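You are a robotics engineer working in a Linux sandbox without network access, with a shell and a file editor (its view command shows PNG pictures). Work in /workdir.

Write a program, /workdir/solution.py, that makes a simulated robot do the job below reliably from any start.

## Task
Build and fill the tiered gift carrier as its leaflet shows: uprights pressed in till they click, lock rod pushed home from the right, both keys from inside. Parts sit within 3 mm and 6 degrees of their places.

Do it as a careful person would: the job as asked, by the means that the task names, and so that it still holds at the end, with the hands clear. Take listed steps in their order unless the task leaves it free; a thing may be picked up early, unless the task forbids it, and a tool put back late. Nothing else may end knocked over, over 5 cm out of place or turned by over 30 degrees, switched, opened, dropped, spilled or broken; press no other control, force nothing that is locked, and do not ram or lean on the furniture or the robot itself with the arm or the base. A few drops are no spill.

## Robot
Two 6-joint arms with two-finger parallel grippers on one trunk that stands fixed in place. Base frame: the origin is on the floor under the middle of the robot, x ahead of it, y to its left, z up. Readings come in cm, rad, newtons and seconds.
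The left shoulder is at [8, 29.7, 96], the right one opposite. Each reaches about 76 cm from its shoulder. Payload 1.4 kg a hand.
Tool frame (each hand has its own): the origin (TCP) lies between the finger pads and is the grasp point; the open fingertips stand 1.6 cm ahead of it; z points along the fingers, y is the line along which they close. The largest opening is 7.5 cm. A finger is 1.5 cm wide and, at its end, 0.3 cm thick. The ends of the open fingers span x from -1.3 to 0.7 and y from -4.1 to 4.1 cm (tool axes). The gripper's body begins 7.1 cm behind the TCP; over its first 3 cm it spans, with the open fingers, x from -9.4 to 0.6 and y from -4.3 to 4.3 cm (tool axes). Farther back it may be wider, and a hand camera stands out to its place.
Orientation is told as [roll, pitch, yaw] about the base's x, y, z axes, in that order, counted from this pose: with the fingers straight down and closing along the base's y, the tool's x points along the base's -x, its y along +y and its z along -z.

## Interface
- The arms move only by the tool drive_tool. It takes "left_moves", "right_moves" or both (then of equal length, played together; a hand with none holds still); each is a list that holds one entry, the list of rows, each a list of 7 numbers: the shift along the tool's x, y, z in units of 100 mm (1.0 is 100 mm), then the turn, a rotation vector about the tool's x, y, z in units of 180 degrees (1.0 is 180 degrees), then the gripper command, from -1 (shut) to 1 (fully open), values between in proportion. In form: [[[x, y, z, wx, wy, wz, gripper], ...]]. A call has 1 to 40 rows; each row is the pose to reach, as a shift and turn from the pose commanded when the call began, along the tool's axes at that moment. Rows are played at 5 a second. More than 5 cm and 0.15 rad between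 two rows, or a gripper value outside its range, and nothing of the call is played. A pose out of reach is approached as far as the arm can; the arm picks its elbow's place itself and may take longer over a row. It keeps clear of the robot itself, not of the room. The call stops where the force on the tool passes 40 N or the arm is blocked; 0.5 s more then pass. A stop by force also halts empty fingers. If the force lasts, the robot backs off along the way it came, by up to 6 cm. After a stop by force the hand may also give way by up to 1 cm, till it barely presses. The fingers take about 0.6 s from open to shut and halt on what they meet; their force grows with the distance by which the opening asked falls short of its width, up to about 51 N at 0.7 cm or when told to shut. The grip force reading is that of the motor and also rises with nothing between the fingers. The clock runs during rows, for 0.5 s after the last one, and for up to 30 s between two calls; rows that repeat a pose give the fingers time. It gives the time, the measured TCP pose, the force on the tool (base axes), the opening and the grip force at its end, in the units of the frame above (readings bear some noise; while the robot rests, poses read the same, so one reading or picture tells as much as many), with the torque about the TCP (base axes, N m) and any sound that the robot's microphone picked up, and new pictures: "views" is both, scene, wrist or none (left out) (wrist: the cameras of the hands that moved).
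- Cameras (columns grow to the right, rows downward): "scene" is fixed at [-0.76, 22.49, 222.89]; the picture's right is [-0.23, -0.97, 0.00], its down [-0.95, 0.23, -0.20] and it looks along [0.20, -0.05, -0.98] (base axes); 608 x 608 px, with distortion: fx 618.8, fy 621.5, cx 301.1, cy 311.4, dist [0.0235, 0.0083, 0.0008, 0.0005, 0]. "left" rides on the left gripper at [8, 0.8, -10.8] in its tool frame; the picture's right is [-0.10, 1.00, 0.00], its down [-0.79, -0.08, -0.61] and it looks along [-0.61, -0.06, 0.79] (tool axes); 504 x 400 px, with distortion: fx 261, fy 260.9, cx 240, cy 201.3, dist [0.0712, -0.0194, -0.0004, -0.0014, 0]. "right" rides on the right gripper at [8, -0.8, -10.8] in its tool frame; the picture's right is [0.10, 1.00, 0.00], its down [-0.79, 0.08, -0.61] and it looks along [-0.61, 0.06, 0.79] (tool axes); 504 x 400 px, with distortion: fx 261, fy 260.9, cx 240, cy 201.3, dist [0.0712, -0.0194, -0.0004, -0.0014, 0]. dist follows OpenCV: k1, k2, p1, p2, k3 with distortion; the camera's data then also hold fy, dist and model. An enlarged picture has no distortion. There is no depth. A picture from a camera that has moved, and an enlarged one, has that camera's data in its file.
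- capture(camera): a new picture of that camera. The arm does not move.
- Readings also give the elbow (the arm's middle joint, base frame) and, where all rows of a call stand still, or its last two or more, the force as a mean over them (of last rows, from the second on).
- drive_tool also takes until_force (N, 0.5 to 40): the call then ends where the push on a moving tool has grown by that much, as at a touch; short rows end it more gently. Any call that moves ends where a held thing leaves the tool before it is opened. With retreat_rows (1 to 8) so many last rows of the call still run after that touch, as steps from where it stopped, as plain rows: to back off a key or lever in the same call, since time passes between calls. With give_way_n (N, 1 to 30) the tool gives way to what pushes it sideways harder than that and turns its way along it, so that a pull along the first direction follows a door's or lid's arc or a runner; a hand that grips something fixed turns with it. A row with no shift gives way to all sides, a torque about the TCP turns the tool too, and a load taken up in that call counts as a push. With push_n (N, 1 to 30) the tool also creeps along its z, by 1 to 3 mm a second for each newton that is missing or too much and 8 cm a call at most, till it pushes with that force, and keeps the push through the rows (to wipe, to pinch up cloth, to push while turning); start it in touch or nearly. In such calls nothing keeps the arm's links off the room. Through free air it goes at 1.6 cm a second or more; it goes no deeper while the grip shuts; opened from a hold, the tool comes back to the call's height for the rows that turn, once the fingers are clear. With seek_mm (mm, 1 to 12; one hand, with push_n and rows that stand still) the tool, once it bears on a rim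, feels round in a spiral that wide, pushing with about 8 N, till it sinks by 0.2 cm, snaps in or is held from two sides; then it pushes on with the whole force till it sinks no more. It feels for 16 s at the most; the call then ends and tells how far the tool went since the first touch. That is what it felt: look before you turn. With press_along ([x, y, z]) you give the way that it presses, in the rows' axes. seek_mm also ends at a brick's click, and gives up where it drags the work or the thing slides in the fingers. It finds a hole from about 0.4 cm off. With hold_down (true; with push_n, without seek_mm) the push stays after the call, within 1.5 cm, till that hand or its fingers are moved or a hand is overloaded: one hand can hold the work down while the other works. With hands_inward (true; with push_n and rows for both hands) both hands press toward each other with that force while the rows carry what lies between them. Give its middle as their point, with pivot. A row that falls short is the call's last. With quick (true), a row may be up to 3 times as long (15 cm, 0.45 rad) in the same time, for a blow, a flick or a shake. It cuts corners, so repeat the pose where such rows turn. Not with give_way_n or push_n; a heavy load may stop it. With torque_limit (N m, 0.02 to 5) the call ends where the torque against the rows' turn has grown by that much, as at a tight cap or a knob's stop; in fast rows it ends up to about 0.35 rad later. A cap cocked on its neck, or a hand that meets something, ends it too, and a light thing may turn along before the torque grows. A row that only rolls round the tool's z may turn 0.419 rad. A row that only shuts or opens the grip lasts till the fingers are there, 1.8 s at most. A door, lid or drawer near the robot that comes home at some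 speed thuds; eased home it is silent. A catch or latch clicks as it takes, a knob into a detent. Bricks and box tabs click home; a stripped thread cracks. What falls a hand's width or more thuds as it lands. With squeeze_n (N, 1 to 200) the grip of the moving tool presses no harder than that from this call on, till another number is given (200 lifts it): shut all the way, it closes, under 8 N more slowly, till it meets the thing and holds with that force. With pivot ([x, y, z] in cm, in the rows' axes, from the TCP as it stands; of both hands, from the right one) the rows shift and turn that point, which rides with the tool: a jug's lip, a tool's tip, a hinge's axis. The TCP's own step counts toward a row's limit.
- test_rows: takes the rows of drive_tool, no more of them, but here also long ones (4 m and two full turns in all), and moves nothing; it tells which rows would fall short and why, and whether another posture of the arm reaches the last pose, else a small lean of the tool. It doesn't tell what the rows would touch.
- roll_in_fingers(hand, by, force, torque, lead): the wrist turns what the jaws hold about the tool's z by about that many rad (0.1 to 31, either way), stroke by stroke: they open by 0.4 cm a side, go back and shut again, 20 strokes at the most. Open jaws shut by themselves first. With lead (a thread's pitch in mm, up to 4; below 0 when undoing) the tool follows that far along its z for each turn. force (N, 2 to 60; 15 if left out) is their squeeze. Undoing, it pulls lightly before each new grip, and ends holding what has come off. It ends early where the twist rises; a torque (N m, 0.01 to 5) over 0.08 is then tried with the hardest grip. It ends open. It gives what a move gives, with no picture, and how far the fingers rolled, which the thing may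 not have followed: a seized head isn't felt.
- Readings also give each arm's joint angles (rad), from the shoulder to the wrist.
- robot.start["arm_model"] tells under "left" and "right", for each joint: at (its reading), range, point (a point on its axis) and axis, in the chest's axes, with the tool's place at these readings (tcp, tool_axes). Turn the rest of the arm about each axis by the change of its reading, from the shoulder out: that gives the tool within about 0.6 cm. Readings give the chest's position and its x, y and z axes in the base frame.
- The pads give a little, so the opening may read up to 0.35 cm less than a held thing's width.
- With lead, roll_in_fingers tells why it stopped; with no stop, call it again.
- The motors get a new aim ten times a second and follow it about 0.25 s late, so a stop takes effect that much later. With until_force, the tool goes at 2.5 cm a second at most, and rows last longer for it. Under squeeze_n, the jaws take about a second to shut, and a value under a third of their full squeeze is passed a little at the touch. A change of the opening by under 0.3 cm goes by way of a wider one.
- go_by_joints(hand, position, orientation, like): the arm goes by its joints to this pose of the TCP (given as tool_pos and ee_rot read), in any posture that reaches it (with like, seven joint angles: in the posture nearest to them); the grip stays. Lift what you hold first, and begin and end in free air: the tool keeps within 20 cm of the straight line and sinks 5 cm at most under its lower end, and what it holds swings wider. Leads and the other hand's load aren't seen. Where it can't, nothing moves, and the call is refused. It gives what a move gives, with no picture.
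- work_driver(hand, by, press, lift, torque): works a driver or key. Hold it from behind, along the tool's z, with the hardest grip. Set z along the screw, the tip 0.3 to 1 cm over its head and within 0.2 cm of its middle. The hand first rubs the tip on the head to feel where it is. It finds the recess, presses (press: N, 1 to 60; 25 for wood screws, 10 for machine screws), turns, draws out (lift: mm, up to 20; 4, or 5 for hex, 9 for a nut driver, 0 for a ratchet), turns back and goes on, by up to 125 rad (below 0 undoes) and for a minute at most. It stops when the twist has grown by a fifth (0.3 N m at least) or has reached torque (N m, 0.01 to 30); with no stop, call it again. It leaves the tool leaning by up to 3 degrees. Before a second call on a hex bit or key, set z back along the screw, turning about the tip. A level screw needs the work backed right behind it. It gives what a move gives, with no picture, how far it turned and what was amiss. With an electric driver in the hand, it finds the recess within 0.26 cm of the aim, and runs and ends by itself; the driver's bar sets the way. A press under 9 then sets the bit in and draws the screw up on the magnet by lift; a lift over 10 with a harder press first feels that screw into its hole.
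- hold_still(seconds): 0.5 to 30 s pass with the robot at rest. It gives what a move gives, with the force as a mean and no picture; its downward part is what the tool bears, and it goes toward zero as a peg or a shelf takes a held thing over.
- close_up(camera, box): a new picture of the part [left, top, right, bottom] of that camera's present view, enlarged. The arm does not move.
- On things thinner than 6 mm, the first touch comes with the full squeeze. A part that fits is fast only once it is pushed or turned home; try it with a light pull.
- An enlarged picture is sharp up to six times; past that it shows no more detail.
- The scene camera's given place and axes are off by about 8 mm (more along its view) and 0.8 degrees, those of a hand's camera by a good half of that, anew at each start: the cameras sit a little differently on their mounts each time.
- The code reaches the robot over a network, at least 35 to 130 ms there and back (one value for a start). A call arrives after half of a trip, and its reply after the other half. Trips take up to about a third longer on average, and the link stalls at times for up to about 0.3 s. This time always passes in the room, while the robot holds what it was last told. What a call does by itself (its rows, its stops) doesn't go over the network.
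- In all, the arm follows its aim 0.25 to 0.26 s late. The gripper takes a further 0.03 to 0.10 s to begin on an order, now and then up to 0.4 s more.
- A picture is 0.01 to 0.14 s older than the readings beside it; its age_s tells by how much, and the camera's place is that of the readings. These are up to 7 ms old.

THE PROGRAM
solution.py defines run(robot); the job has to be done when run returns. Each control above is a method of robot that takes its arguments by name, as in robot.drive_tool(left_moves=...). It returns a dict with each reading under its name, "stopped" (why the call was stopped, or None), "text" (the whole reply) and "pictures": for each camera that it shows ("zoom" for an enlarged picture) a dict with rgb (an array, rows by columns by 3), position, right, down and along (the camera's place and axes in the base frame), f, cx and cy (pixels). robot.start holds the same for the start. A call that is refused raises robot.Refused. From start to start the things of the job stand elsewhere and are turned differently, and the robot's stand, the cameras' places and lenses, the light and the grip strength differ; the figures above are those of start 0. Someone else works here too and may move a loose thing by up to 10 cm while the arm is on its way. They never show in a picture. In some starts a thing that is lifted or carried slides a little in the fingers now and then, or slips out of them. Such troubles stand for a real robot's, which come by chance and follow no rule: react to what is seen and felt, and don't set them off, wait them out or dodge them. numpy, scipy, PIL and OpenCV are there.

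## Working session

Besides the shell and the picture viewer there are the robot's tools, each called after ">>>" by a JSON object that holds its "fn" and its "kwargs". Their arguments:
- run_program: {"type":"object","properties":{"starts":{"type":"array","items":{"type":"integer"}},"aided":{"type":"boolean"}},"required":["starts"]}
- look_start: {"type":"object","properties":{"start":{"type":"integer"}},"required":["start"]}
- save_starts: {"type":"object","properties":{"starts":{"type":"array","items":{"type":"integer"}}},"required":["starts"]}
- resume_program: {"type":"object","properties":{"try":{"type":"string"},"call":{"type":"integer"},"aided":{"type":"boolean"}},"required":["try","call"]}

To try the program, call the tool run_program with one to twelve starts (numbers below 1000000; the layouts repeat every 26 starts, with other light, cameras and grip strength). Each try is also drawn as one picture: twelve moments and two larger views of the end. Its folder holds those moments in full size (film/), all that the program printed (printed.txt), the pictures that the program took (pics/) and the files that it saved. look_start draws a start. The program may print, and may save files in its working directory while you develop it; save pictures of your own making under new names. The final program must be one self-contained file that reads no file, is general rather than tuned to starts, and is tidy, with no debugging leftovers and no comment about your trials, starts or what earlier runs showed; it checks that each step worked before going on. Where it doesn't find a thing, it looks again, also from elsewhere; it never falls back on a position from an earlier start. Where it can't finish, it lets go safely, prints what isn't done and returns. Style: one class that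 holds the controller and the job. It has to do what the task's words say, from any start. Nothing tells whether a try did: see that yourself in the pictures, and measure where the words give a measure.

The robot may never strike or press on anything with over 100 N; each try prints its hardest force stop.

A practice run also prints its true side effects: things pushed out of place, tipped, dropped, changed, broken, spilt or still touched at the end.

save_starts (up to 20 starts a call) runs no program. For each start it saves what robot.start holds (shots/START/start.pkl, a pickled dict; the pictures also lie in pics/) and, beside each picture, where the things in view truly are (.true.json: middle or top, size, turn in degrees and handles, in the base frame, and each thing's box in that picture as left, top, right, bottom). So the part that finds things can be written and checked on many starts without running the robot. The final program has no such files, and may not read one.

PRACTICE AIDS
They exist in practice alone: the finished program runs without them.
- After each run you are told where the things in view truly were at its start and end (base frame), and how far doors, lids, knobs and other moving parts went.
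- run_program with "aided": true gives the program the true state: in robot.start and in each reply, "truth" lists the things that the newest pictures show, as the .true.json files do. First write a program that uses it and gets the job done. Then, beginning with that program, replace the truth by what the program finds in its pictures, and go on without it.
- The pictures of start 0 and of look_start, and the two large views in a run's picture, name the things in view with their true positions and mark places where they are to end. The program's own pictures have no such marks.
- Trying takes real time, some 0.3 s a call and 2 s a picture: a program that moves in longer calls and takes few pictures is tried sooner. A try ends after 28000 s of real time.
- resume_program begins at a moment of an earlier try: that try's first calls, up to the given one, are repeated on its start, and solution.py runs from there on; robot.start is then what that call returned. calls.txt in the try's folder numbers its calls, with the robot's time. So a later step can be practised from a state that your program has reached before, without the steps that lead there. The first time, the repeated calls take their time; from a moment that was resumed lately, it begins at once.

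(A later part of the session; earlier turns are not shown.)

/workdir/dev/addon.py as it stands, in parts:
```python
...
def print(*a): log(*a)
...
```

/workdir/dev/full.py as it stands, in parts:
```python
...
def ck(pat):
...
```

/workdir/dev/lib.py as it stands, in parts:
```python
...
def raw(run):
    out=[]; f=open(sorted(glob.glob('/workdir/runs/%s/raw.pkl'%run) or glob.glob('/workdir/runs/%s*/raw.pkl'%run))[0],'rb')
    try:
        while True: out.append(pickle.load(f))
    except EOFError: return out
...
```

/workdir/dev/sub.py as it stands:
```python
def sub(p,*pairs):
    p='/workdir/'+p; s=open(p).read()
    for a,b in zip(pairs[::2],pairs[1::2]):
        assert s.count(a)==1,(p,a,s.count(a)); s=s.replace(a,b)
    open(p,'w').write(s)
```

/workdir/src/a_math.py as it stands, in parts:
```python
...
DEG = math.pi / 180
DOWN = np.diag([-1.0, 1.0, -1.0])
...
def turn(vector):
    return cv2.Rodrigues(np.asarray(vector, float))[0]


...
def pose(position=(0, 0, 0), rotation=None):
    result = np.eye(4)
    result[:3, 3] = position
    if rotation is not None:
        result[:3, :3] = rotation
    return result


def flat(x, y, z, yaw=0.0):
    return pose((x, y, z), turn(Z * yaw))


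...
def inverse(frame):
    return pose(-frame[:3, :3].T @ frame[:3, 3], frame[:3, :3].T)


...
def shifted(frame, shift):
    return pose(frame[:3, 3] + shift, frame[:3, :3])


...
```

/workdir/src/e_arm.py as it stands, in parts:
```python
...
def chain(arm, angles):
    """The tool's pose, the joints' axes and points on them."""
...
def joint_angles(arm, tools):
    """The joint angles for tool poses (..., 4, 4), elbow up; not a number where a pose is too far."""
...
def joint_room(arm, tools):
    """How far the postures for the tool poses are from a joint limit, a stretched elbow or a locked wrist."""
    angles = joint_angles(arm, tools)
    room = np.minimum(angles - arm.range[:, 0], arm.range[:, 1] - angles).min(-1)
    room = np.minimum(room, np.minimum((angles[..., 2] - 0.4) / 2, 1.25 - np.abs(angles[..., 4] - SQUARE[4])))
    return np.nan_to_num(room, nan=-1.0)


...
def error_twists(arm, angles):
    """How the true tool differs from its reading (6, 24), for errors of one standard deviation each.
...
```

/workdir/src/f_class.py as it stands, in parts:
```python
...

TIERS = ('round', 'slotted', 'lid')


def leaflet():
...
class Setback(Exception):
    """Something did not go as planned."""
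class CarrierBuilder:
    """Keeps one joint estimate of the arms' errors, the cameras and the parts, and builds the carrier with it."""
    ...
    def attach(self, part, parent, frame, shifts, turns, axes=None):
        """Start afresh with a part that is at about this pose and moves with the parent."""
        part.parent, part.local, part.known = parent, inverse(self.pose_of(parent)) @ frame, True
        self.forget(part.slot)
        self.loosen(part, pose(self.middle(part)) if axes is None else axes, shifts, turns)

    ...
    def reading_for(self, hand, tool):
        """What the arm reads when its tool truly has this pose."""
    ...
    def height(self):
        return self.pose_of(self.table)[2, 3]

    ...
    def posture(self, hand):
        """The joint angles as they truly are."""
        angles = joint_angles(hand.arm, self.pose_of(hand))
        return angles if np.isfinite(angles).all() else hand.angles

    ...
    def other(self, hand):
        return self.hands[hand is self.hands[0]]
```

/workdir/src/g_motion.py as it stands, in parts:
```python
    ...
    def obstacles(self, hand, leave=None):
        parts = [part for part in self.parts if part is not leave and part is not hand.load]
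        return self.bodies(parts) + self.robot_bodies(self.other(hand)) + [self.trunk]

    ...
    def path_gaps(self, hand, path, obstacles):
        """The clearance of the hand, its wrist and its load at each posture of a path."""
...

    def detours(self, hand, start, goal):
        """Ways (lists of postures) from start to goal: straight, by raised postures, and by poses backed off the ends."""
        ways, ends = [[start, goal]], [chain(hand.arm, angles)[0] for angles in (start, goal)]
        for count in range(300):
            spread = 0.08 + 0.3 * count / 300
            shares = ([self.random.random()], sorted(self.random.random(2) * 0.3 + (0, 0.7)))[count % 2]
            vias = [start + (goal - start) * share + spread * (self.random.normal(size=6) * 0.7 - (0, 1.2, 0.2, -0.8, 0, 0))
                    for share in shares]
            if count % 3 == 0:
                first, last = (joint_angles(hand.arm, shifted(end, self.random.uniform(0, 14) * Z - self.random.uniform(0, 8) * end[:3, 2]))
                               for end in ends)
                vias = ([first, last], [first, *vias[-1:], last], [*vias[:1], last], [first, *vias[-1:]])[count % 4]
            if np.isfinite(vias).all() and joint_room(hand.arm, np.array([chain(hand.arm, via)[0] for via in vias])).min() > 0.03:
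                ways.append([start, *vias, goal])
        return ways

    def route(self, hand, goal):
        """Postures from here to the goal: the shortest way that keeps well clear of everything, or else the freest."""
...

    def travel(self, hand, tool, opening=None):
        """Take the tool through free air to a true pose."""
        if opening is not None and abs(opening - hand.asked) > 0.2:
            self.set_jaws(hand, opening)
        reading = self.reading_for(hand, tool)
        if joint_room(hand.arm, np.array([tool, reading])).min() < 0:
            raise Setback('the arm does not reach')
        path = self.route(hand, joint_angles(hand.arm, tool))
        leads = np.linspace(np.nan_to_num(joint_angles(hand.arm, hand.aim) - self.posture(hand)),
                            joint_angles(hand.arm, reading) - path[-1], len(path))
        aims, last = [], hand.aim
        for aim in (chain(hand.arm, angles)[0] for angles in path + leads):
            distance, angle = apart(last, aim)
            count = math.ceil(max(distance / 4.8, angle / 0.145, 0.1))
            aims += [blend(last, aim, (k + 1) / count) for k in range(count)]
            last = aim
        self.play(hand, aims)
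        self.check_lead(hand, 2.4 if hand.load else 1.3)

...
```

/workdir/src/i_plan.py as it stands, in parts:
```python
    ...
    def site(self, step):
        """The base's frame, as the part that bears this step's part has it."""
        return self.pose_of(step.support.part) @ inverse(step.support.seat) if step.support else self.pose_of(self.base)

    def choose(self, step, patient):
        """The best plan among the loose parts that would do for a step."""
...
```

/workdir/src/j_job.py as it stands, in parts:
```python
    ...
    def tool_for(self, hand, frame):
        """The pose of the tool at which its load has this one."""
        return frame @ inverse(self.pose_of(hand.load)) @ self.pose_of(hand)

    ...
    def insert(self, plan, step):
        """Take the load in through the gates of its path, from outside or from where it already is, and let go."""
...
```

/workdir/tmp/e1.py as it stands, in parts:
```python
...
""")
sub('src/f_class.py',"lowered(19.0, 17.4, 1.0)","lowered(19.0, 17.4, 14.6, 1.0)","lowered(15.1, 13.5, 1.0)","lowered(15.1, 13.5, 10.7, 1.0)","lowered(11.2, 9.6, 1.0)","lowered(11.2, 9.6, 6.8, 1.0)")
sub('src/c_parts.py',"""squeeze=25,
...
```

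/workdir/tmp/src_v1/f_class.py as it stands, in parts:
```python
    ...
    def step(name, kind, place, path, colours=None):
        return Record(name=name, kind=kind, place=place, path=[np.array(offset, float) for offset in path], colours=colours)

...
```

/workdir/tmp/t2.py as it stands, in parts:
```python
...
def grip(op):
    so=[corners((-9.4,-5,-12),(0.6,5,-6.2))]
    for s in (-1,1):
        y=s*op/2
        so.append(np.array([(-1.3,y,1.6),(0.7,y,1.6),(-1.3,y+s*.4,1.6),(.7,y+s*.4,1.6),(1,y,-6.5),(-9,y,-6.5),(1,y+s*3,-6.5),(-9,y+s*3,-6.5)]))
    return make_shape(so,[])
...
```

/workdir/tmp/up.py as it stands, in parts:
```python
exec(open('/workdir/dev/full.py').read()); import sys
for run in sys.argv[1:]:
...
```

```bash
cd /workdir && python3 - <<'E'
s=open('tmp/id3.py').read()
s=s.replace("    u=max(U","    if not U: print('no U',run); continue\n    u=max(U")
open('tmp/id3.py','w').write(s)
E
python3 tmp/id3.py
```

```text
no U 028_start33
no U 029_start56
no U 028_start38
no U 027_start4
no U 029_start63
old
    base 26 best true [0.14 0.33 0.9 ] all true [0.54 0.63 0.72] wins 0 false 0.45- 0.37- 0.35- 0.35- 0.32- 0.32- 0.32- n>.6 0 n>.7 0
   round 20 best true [0.86 0.9  0.97] all true [0.47 0.65 0.84] wins 0 false 0.89slo 0.86slo 0.85slo 0.83slo 0.83slo 0.83slo 0.83slo n>.6 48 n>.7 33
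 slotted 23 best true [0.3  0.57 0.98] all true [0.44 0.58 0.82] wins 0 false 0.80rou 0.78rou 0.77rou 0.77rou 0.77rou 0.77rou 0.77rou n>.6 46 n>.7 30
     lid 22 best true [0.52 0.86 0.96] all true [0.62 0.69 0.85] wins 0 false 0.74slo 0.73slo 0.72slo 0.70slo 0.69slo 0.69slo 0.69rou n>.6 41 n>.7 3
     bar 25 best true [0.25 0.7  0.96] all true [0.6  0.7  0.85] wins 0 false 0.93- 0.74upr 0.73upr 0.72upr 0.71upr 0.70upr 0.70upr n>.6 46 n>.7 5
 upright 37 best true [0.22 0.88 0.96] all true [0.43 0.69 0.87] wins 24 false 0.90bar 0.90bar 0.90bar 0.89bar 0.89bar 0.88bar 0.88bar n>.6 120 n>.7 86
     rod 27 best true [0.61 0.75 0.96] all true [0.56 0.74 0.86] wins 2 false 0.88- 0.85upr 0.85- 0.84upr 0.83tin 0.83- 0.81key n>.6 101 n>.7 24
  finger 62 best true [0.26 0.77 0.88] all true [0.46 0.64 0.79] wins 0 false 0.78- 0.75rod 0.68- 0.68- 0.67bar 0.67- 0.65- n>.6 11 n>.7 2
     tin 87 best true [0.27 0.81 0.96] all true [0.57 0.76 0.9 ] wins 1 false 0.81- 0.73- 0.70- 0.65- 0.62- 0.54- 0.50- n>.6 5 n>.7 2
     key 40 best true [0.44 0.85 0.93] all true [0.59 0.79 0.87] wins 1 false 0.68fin 0.63- 0.63- 0.59- 0.59- 0.57fin 0.57- n>.6 3 n>.7 0
new
    base 26 best true [0.13 0.3  0.88] all true [0.53 0.62 0.75] wins 0 false 0.57- 0.34- 0.34- 0.33- 0.32- 0.32- 0.31- n>.6 0 n>.7 0
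   round 20 best true [0.82 0.91 0.96] all true [0.5  0.7  0.86] wins 0 false 0.85slo 0.83slo 0.83slo 0.83slo 0.82slo 0.82slo 0.82slo n>.6 52 n>.7 32
 slotted 24 best true [0.18 0.45 0.97] all true [0.43 0.6  0.83] wins 0 false 0.78rou 0.76rou 0.75rou 0.74rou 0.73rou 0.73rou 0.73rou n>.6 37 n>.7 17
     lid 22 best true [0.43 0.79 0.95] all true [0.56 0.71 0.86] wins 0 false 0.71slo 0.71slo 0.69slo 0.68slo 0.68slo 0.68rou 0.66slo n>.6 11 n>.7 2
     bar 27 best true [0.18 0.62 0.94] all true [0.55 0.7  0.81] wins 0 false 0.82- 0.66upr 0.65- 0.64upr 0.64upr 0.64upr 0.64upr n>.6 21 n>.7 1
 upright 37 best true [0.25 0.86 0.93] all true [0.52 0.78 0.86] wins 10 false 0.80bar 0.77bar 0.75bar 0.73- 0.72bar 0.72bar 0.71bar n>.6 57 n>.7 10
     rod 26 best true [0.4  0.53 0.94] all true [0.57 0.69 0.8 ] wins 0 false 0.88- 0.76- 0.75- 0.75- 0.74- 0.72- 0.71- n>.6 18 n>.7 7
  finger 62 best true [0.28 0.75 0.9 ] all true [0.42 0.62 0.81] wins 0 false 0.71rod 0.56- 0.55bar 0.54- 0.54- 0.53- 0.51- n>.6 1 n>.7 1
     tin 86 best true [0.23 0.87 0.96] all true [0.66 0.81 0.9 ] wins 1 false 0.78- 0.56- 0.55- 0.54- 0.53- 0.50- 0.49- n>.6 1 n>.7 1
     key 40 best true [0.12 0.9  0.95] all true [0.58 0.87 0.93] wins 0 false 0.53fin 0.52fin 0.51fin 0.49fin 0.48- 0.48- 0.47- n>.6 0 n>.7 0
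029_start27 23 left rod [ 61.68 -46.79  74.49] [ 0.91  0.66 40.8 ] [0.4  0.02 0.03] 0.7
029_start57 13 right bar [60.57  3.37 74.53] [  0.93   0.7  109.4 ] [0.75 0.   0.02] 0.82
029_start60 15 right rod [ 67.57 -32.34  74.53] [ 0.99  0.99 41.49] [0.5  0.08 0.11] 0.71
029_start61 15 right rod [ 64.3  -30.87  74.47] [ 0.99  0.99 46.2 ] [0.48 0.01 0.08] 0.74
029_start63 15 right tin [52.59 48.67 75.09] [ 0.82  0.8  53.59] [0.72 0.03 0.03] 0.78
029_start64 7 scene rod [58.47 -9.72 74.53] [ 0.98  0.93 52.66] [0.92 0.03 0.03] 0.72
025_start11 24 left rod [ 55.98 -31.21  74.51] [ 0.97  0.97 46.12] [0.49 0.09 0.13] 0.88
025_start8 8 scene rod [ 61.87 -33.17  74.54] [ 0.99  0.99 51.5 ] [0.8  0.03 0.03] 0.75
028_start29 9 scene rod [64.12 -5.51 74.53] [ 0.99  0.98 58.7 ] [0.87 0.02 0.02] 0.75
028_start36 13 right rod [ 57.99 -21.98  74.49] [ 0.8   0.8  47.68] [0.39 0.02 0.02] 0.7
028_start5 13 right upright [59.98 -3.66 74.54] [ 0.84  0.73 61.53] [0.56 0.07 0.08] 0.73
028_start5 15 right rod [ 53.82 -30.57  74.55] [ 0.98  0.98 50.08] [0.74 0.01 0.02] 0.76
027_start7 15 right upright [63.2  -3.31 74.62] [ 0.8   0.7  83.92] [0.62 0.06 0.14] 0.71
```

```bash
cd /workdir && cat > tmp/carry.py <<'E'
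exec(open('/workdir/dev/lib.py').read()); import sys
from collections import defaultdict
S=defaultdict(list)
for d in sorted(glob.glob('/workdir/runs/%s*'%sys.argv[1])):
    R=raw(os.path.basename(d)); rows=[]
    for e in R:
        if e['name']=='drive_tool': rows.append(e)
        if e['name']=='aim':
            if e['load'] and e['rows']>12 and np.linalg.norm(e['aim'][:3,3]-e['a0'][:3,3])>6:
                A=e['a0']; P=[]
                for c in rows:
                    for r in c['kw'][e['hand']+'_moves'][0]: B=A@pose(np.array(r[:3])*10,turn(np.array(r[3:6])*math.pi)); P.append(B[:3,3])
                    A=B
                P=np.array(P); S[e['load']].append((len(P)/5,P[:,2].max()-74,P[:,2].mean()-74,P[-1,2]-74,P[:,0].min(),P[:,0].max()))
            rows=[]
for k,v in S.items(): print('%8s'%k,len(v),'time,maxh,meanh,endh,xmin,xmax: med',np.median(v,0).round(0),'max',np.max(v,0).round(0),'min',np.min(v,0).round(0))
E
python3 tmp/carry.py 02[89]; for r in 029_start57 029_start61; do grep -E ">take|>let_go" runs/$r/log.txt | awk '{printf "%s:%s ", $4 $5, $2}' | sed 's/>take//g; s/>let_goleft/-/g; s/>let_goright/-/g'; echo; done
```

```text
 upright 39 time,maxh,meanh,endh,xmin,xmax: med [ 7. 18. 12. 12. 31. 45.] max [10. 53. 27. 18. 39. 59.] min [ 5. 10.  7.  4. 24. 35.]
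   round 14 time,maxh,meanh,endh,xmin,xmax: med [ 6. 30. 22. 25. 35. 44.] max [ 9. 36. 25. 26. 48. 57.] min [ 5. 26. 20. 24. 31. 37.]
     tin 55 time,maxh,meanh,endh,xmin,xmax: med [ 7. 25. 16. 11. 39. 52.] max [16. 44. 24. 20. 49. 64.] min [ 4. 14. 10. 10. 24. 43.]
 slotted 13 time,maxh,meanh,endh,xmin,xmax: med [ 6. 32. 22. 25. 38. 47.] max [ 7. 38. 24. 26. 41. 51.] min [ 5. 27. 20. 24. 33. 41.]
  finger 40 time,maxh,meanh,endh,xmin,xmax: med [ 7. 28. 18. 15. 40. 54.] max [10. 47. 24. 16. 45. 63.] min [ 3.  6.  6.  5. 29. 37.]
     lid 13 time,maxh,meanh,endh,xmin,xmax: med [ 5. 27. 20. 24. 43. 58.] max [ 6. 40. 24. 25. 46. 62.] min [ 4. 24. 18. 23. 38. 54.]
     rod 13 time,maxh,meanh,endh,xmin,xmax: med [ 6. 13.  8. 13. 43. 59.] max [ 9. 13. 10. 13. 46. 62.] min [ 3.  5.  5.  4. 34. 42.]
     bar 12 time,maxh,meanh,endh,xmin,xmax: med [ 4. 25. 18. 23. 43. 58.] max [ 7. 36. 20. 24. 47. 60.] min [ 3. 23. 16. 22. 30. 44.]
     key 31 time,maxh,meanh,endh,xmin,xmax: med [ 6. 25. 17. 22. 35. 45.] max [ 9. 31. 21. 24. 50. 57.] min [ 4.  5.  4.  4. 23. 25.]
upright:79.3 upright:99.3 -:160.4 upright:165.2 -:200.2 round:204.6 -:265.0 tin:275.9 -:310.6 tin:320.1 -:357.3 tin:369.4 -:410.0 tin:419.5 -:454.7 slotted:466.0 -:529.2 finger:540.2 -:575.2 finger:585.9 -:625.2 finger:636.5 -:696.7 lid:706.3 -:763.0 rod:773.3 -:821.0 rod:823.5 -:874.5 bar:907.5 -:954.8 key:965.1 -:1001.6 key:1004.2 -:1039.8 key:1070.1 -:1115.4 
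upright:79.3 -:134.1 upright:138.8 -:174.3 round:178.9 -:242.6 tin:252.7 -:283.2 tin:288.8 -:324.1 tin:336.8 -:377.7 tin:387.8 -:421.6 slotted:430.6 -:492.1 finger:503.5 -:540.7 finger:551.1 -:608.5 finger:618.4 -:648.8 lid:658.4 -:719.8 rod:729.7 -:795.6 bar:829.6 -:874.9 key:883.8 -:934.8 key:961.8 -:998.2 
```

```bash
cd /workdir && cp -r src tmp/src_v5 && cat dev/sub.py && cat > tmp/routes.py <<'E'
# offline: carry routes from checkpoints
exec(open('/workdir/dev/full.py').read()); import sys
from collections import defaultdict
S=defaultdict(list)
def put(c,h,T):
    h.reading=h.aim=c.reading_for(h,T); h.angles=joint_angles(h.arm,h.reading); h.errors=error_twists(h.arm,h.angles)
for run in sys.argv[2:]:
    for k in map(int,sys.argv[1].split(',')):
        if not glob.glob('/workdir/runs/%s/ck_*_%s.pkl'%(run,'s%d'%k if k else 'survey')): continue
        c=ck('/workdir/runs/%s/ck_*_%s.pkl'%(run,'s%d'%k if k else 'survey')); step=c.steps[k]
        f=CarrierBuilder(c.robot)
        for kk,v in f.__dict__.items(): c.__dict__.setdefault(kk,v)
        for a,b in zip(c.hands+c.parts,f.hands+f.parts):
            for kk,v in b.__dict__.items(): a.__dict__.setdefault(kk,v)
        if hasattr(c,'mark_out') and c.area is None: c.mark_out()
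        p=c.choose(step,False)
        if p.staged: continue
        h=p.hand; o=c.other(h); put(c,o,flat(4,55*o.side,100,90*DEG*o.side)@pose(rotation=DOWN))
        T=shifted(p.pick,2.5*Z); put(c,h,T); c.attach(p.part,h,T@inverse(p.grip.tool),0.1,1); h.load=p.part; h.opening=h.asked=p.grip.width
        t=time.time()
        try: path=c.route(h,joint_angles(h.arm,c.tool_for(h,c.site(step)@p.path[0])))
        except Setback as e: print(run,k,e); continue
        dt=time.time()-t; P=np.array([chain(h.arm,q)[0][:3,3] for q in path]); g=c.path_gaps(h,path,c.obstacles(h))
        S[step.kind].append((len(P)/5,P[:,2].max()-74,P[:,2].mean()-74,P[:len(P)//2,2].max()-74,P[-1,2]-74,P[:,0].min(),P[:,0].max(),g[len(g)//4:-len(g)//4].min(),dt))
for k,v in S.items(): print('%8s'%k,len(v),'time,maxh,meanh,firsthalf,endh,xmin,xmax,gap,cpu: med',np.median(v,0).round(1),'max',np.max(v,0).round(1),'xmin %.0f gap %.1f'%tuple(np.min(v,0)[[5,7]]))
E
export OMP_NUM_THREADS=1; time python3 tmp/routes.py 0,2,3,4,5,6,8,9,10,14 029_start57 029_start61 029_start27
```

```text
def sub(p,*pairs):
    p='/workdir/'+p; s=open(p).read()
    for a,b in zip(pairs[::2],pairs[1::2]):
        assert s.count(a)==1,(p,a,s.count(a)); s=s.replace(a,b)
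    open(p,'w').write(s)
 upright 3 time,maxh,meanh,firsthalf,endh,xmin,xmax,gap,cpu: med [ 4.4 16.5 11.2 12.4 12.  29.6 42.3  1.9  0.3] max [ 6.2 17.8 11.3 17.8 14.2 31.1 44.5  2.5  0.8] xmin 26 gap 1.9
   round 3 time,maxh,meanh,firsthalf,endh,xmin,xmax,gap,cpu: med [ 5.4 27.7 20.6 25.5 25.2 34.  39.3  2.5  0.7] max [ 5.6 28.5 22.1 28.5 25.4 36.  40.5  2.5  0.9] xmin 33 gap 2.0
     tin 12 time,maxh,meanh,firsthalf,endh,xmin,xmax,gap,cpu: med [ 6.4 26.3 16.1 20.2 11.  38.4 49.8  2.5  1.1] max [ 9.  40.2 20.3 30.5 11.2 41.6 64.1  2.5  2. ] xmin 31 gap 1.8
  finger 9 time,maxh,meanh,firsthalf,endh,xmin,xmax,gap,cpu: med [ 6.8 27.9 16.8 21.5 14.9 41.5 51.8  2.5  0.8] max [ 9.6 35.1 19.2 35.1 15.1 44.6 55.4  2.5  1.7] xmin 30 gap 1.5
     key 2 time,maxh,meanh,firsthalf,endh,xmin,xmax,gap,cpu: med [ 6.7 23.4 17.1 21.8 21.7 34.8 48.8  2.3  0.4] max [ 7.  24.1 17.4 22.6 21.8 35.3 50.7  2.4  0.4] xmin 34 gap 2.2
real	1m50.456s
user	1m49.071s
sys	0m0.335s
```

```bash
cd /workdir && python3 - <<'E'
s=open('src/g_motion.py').read()
a=s.index("    def detours(self"); b=s.index("    def travel(self")
s=s[:a]+'''    def swerved(self, hand, angles, shift):
        """The posture in which the tool is shifted by so much."""
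        return joint_angles(hand.arm, shifted(chain(hand.arm, angles)[0], shift))

    def detours(self, hand, start, goal):
        """Ways (lists of postures) from start to goal: by raised postures, by poses backed off the ends, and around the front."""
        random, ways = self.random, [[start, goal]]
        for count in range(360):
            shares = np.sort(random.random(2) * 0.3 + (0, 0.7)) if count % 2 else random.random(1)
            vias = list(start + np.outer(shares, goal - start))
            first, last = (self.swerved(hand, end, random.uniform(0, 14) * Z - random.uniform(0, 8) * chain(hand.arm, end)[0][:3, 2])
                           for end in (start, goal))
            if count % 3 == 0:
                vias = [self.swerved(hand, via, random.normal((-8, 0, 2), (6, 4, 3)))
                        for via in start + np.outer(random.uniform((0.2, 0.7), (0.7, 1)), goal - start)]
            else:
                vias += (0.08 + count / 1200) * random.normal((0, -1.2, -0.2, 0.8, 0, 0), 0.7, (len(vias), 6))
            ways.append([start, *([first] * (count % 5 < 2)), *vias[:count % 7], *([last] * (count % 4 < 2)), goal])
        return ways

    def route(self, hand, goal):
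        """Postures from here to the goal along a short way that keeps well clear of everything; a load is kept low."""
        start, obstacles = self.posture(hand), self.obstacles(hand)
        ends = np.minimum(self.path_gaps(hand, [start, goal], obstacles), CLEARANCE) - 0.25

        def lengths(way):
            return np.r_[0, np.cumsum(np.linalg.norm(np.diff(way, axis=0) * (50, 45, 35, 25, 20, 12), axis=1) + 1e-6)]

        def along(way, shares):
            return np.array([np.interp(shares * lengths(way)[-1], lengths(way), joint) for joint in np.transpose(way)]).T

        def effort(way):
            if not np.isfinite(way).all():
                return np.inf
            tools = np.array([chain(hand.arm, angles)[0] for angles in way])
            if joint_room(hand.arm, tools[1:-1]).min(initial=1) < 0.03:
                return np.inf
            tolls = 1 + (hand.load is not None) * ((tools[:, 2, 3] - self.height()) / 8) ** 2
            return np.diff(lengths(way)) @ (tolls[:-1] + tolls[1:])

        def want(way, spacing):
            length = lengths(way)[-1]
            shares = np.linspace(0, 1, 2 + math.ceil(length / spacing))
            needed = np.minimum(np.minimum(ends[0] + 0.12 * length * shares, ends[1] + 0.12 * length * shares[::-1]), CLEARANCE)
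            return ((needed - self.path_gaps(hand, along(way, shares), obstacles)) / np.maximum(needed, 0.3)).max()

        best, least = None, 0.6
        for cost, way in sorted(((effort(way), way) for way in self.detours(hand, start, goal)), key=lambda entry: entry[0]):
            if cost < np.inf and least > 0 and want(way, 9.0) < max(least - 0.03, 0) and (lack := want(way, 2.0)) < least:
                best, least = way, lack
        if best is None:
            raise Setback('the way is not free')
        for _ in range(150 if hand.load else 0):
            way, number = list(along(best, np.linspace(0, 1, 6)) if len(best) < 5 else best), self.random.integers(1, 5)
            way[number] = self.swerved(hand, (way[number - 1] + 2 * way[number] + way[number + 1]) / 4, self.random.normal(-Z, 2.5))
            if effort(way) < effort(best) and want(way, 9.0) <= max(least, 0) and want(way, 2.0) <= max(least, 0):
                best = way
        shares = np.linspace(0, 1, 3 + math.ceil(lengths(best)[-1] / (2.4 if least <= 0 else 1.6)))[1:]
        return along(best, shares - 0.6 * np.sin(2 * math.pi * shares) / (2 * math.pi))

'''+s[b:]
s=s.replace("if len(best) < 5 else best), self.random.integers(1, 5)","if len(best) < 6 else best), self.random.integers(1, 5)")
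open('src/g_motion.py','w').write(s)
import sys; sys.path.insert(0,'dev')
from sub import sub
sub('src/f_class.py',"TIERS = ('round', 'slotted', 'lid')\n","TIERS = ('round', 'slotted', 'lid')\nCLEARANCE = 2.0  # how far a travelling hand keeps from everything\n")
E
export OMP_NUM_THREADS=1; time python3 tmp/routes.py 0,2,3,4,5,6,8,9,10,14 029_start57 029_start61 029_start27
```

```text
 upright 3 time,maxh,meanh,firsthalf,endh,xmin,xmax,gap,cpu: med [ 5.  14.  10.1  9.9 12.  29.5 42.2  2.2  2. ] max [ 6.  15.8 10.6 12.1 14.2 31.3 44.5  2.3  3.8] xmin 25 gap 2.0
   round 3 time,maxh,meanh,firsthalf,endh,xmin,xmax,gap,cpu: med [ 5.6 26.4 20.3 25.9 25.2 33.6 39.   2.2  3.8] max [ 6.  26.5 20.5 26.1 25.4 34.  39.8  2.3  3.8] xmin 32 gap 2.1
     tin 12 time,maxh,meanh,firsthalf,endh,xmin,xmax,gap,cpu: med [ 7.5 21.7 12.6 13.3 11.  37.5 50.8  2.2  4.1] max [10.8 26.8 16.3 19.8 11.2 42.6 64.1  2.5  7.4] xmin 30 gap 1.9
  finger 9 time,maxh,meanh,firsthalf,endh,xmin,xmax,gap,cpu: med [ 6.6 20.3 12.7 14.1 14.9 41.4 52.7  2.2  4.2] max [ 9.6 36.5 19.1 21.5 15.1 44.6 56.   2.5 11.7] xmin 30 gap 1.9
     key 2 time,maxh,meanh,firsthalf,endh,xmin,xmax,gap,cpu: med [ 7.5 22.2 13.7 11.7 21.7 34.4 47.6  2.   3.3] max [ 7.8 22.8 16.1 18.  21.8 35.1 53.2  2.   3.4] xmin 34 gap 1.9
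real	3m28.790s
user	3m26.350s
sys	0m0.755s
```

```bash
cd /workdir && wc -l src/* && cat mk.sh && cat dev/conf.py
```

```text
    88 src/a_math.py
   119 src/b_shapes.py
   213 src/c_parts.py
   205 src/d_fit.py
    90 src/e_arm.py
    81 src/e_find.py
   194 src/f_class.py
   176 src/g_motion.py
   168 src/h_vision.py
   156 src/i_plan.py
   479 src/j_job.py
  1969 total
#!/bin/bash
# mk.sh -> development build; mk.sh final -> the plain program
cd /workdir; cat src/[a-z]_*.py > solution.py
[ "$1" = final ] || printf "\n\nexec(compile(open('/workdir/dev/addon.py').read(), 'addon', 'exec'))\n" >> solution.py
python3 -m pyflakes solution.py 2>/dev/null; python3 -c "compile(open('solution.py').read(),'s','exec')"; wc -l solution.py
WRAP='survey overview scan take choose withdraw let_go set_down put_away advance snap_in line_up insert do park travel recover push_home confirm back_out search_table attempt finish watch examine reach_for drop_off nudge'.split()
STOP=16
def main(c):
    try:
        if c.done<0: c.survey(); c.done=0; c.save('survey')
        while c.done<min(STOP,len(c.steps)):
            c.do(c.steps[c.done]); c.done+=1; c.save('s%d'%c.done)
    except Setback as e: _print('Stopped',e)
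    c.finish()
    _print('done',c.done)
```

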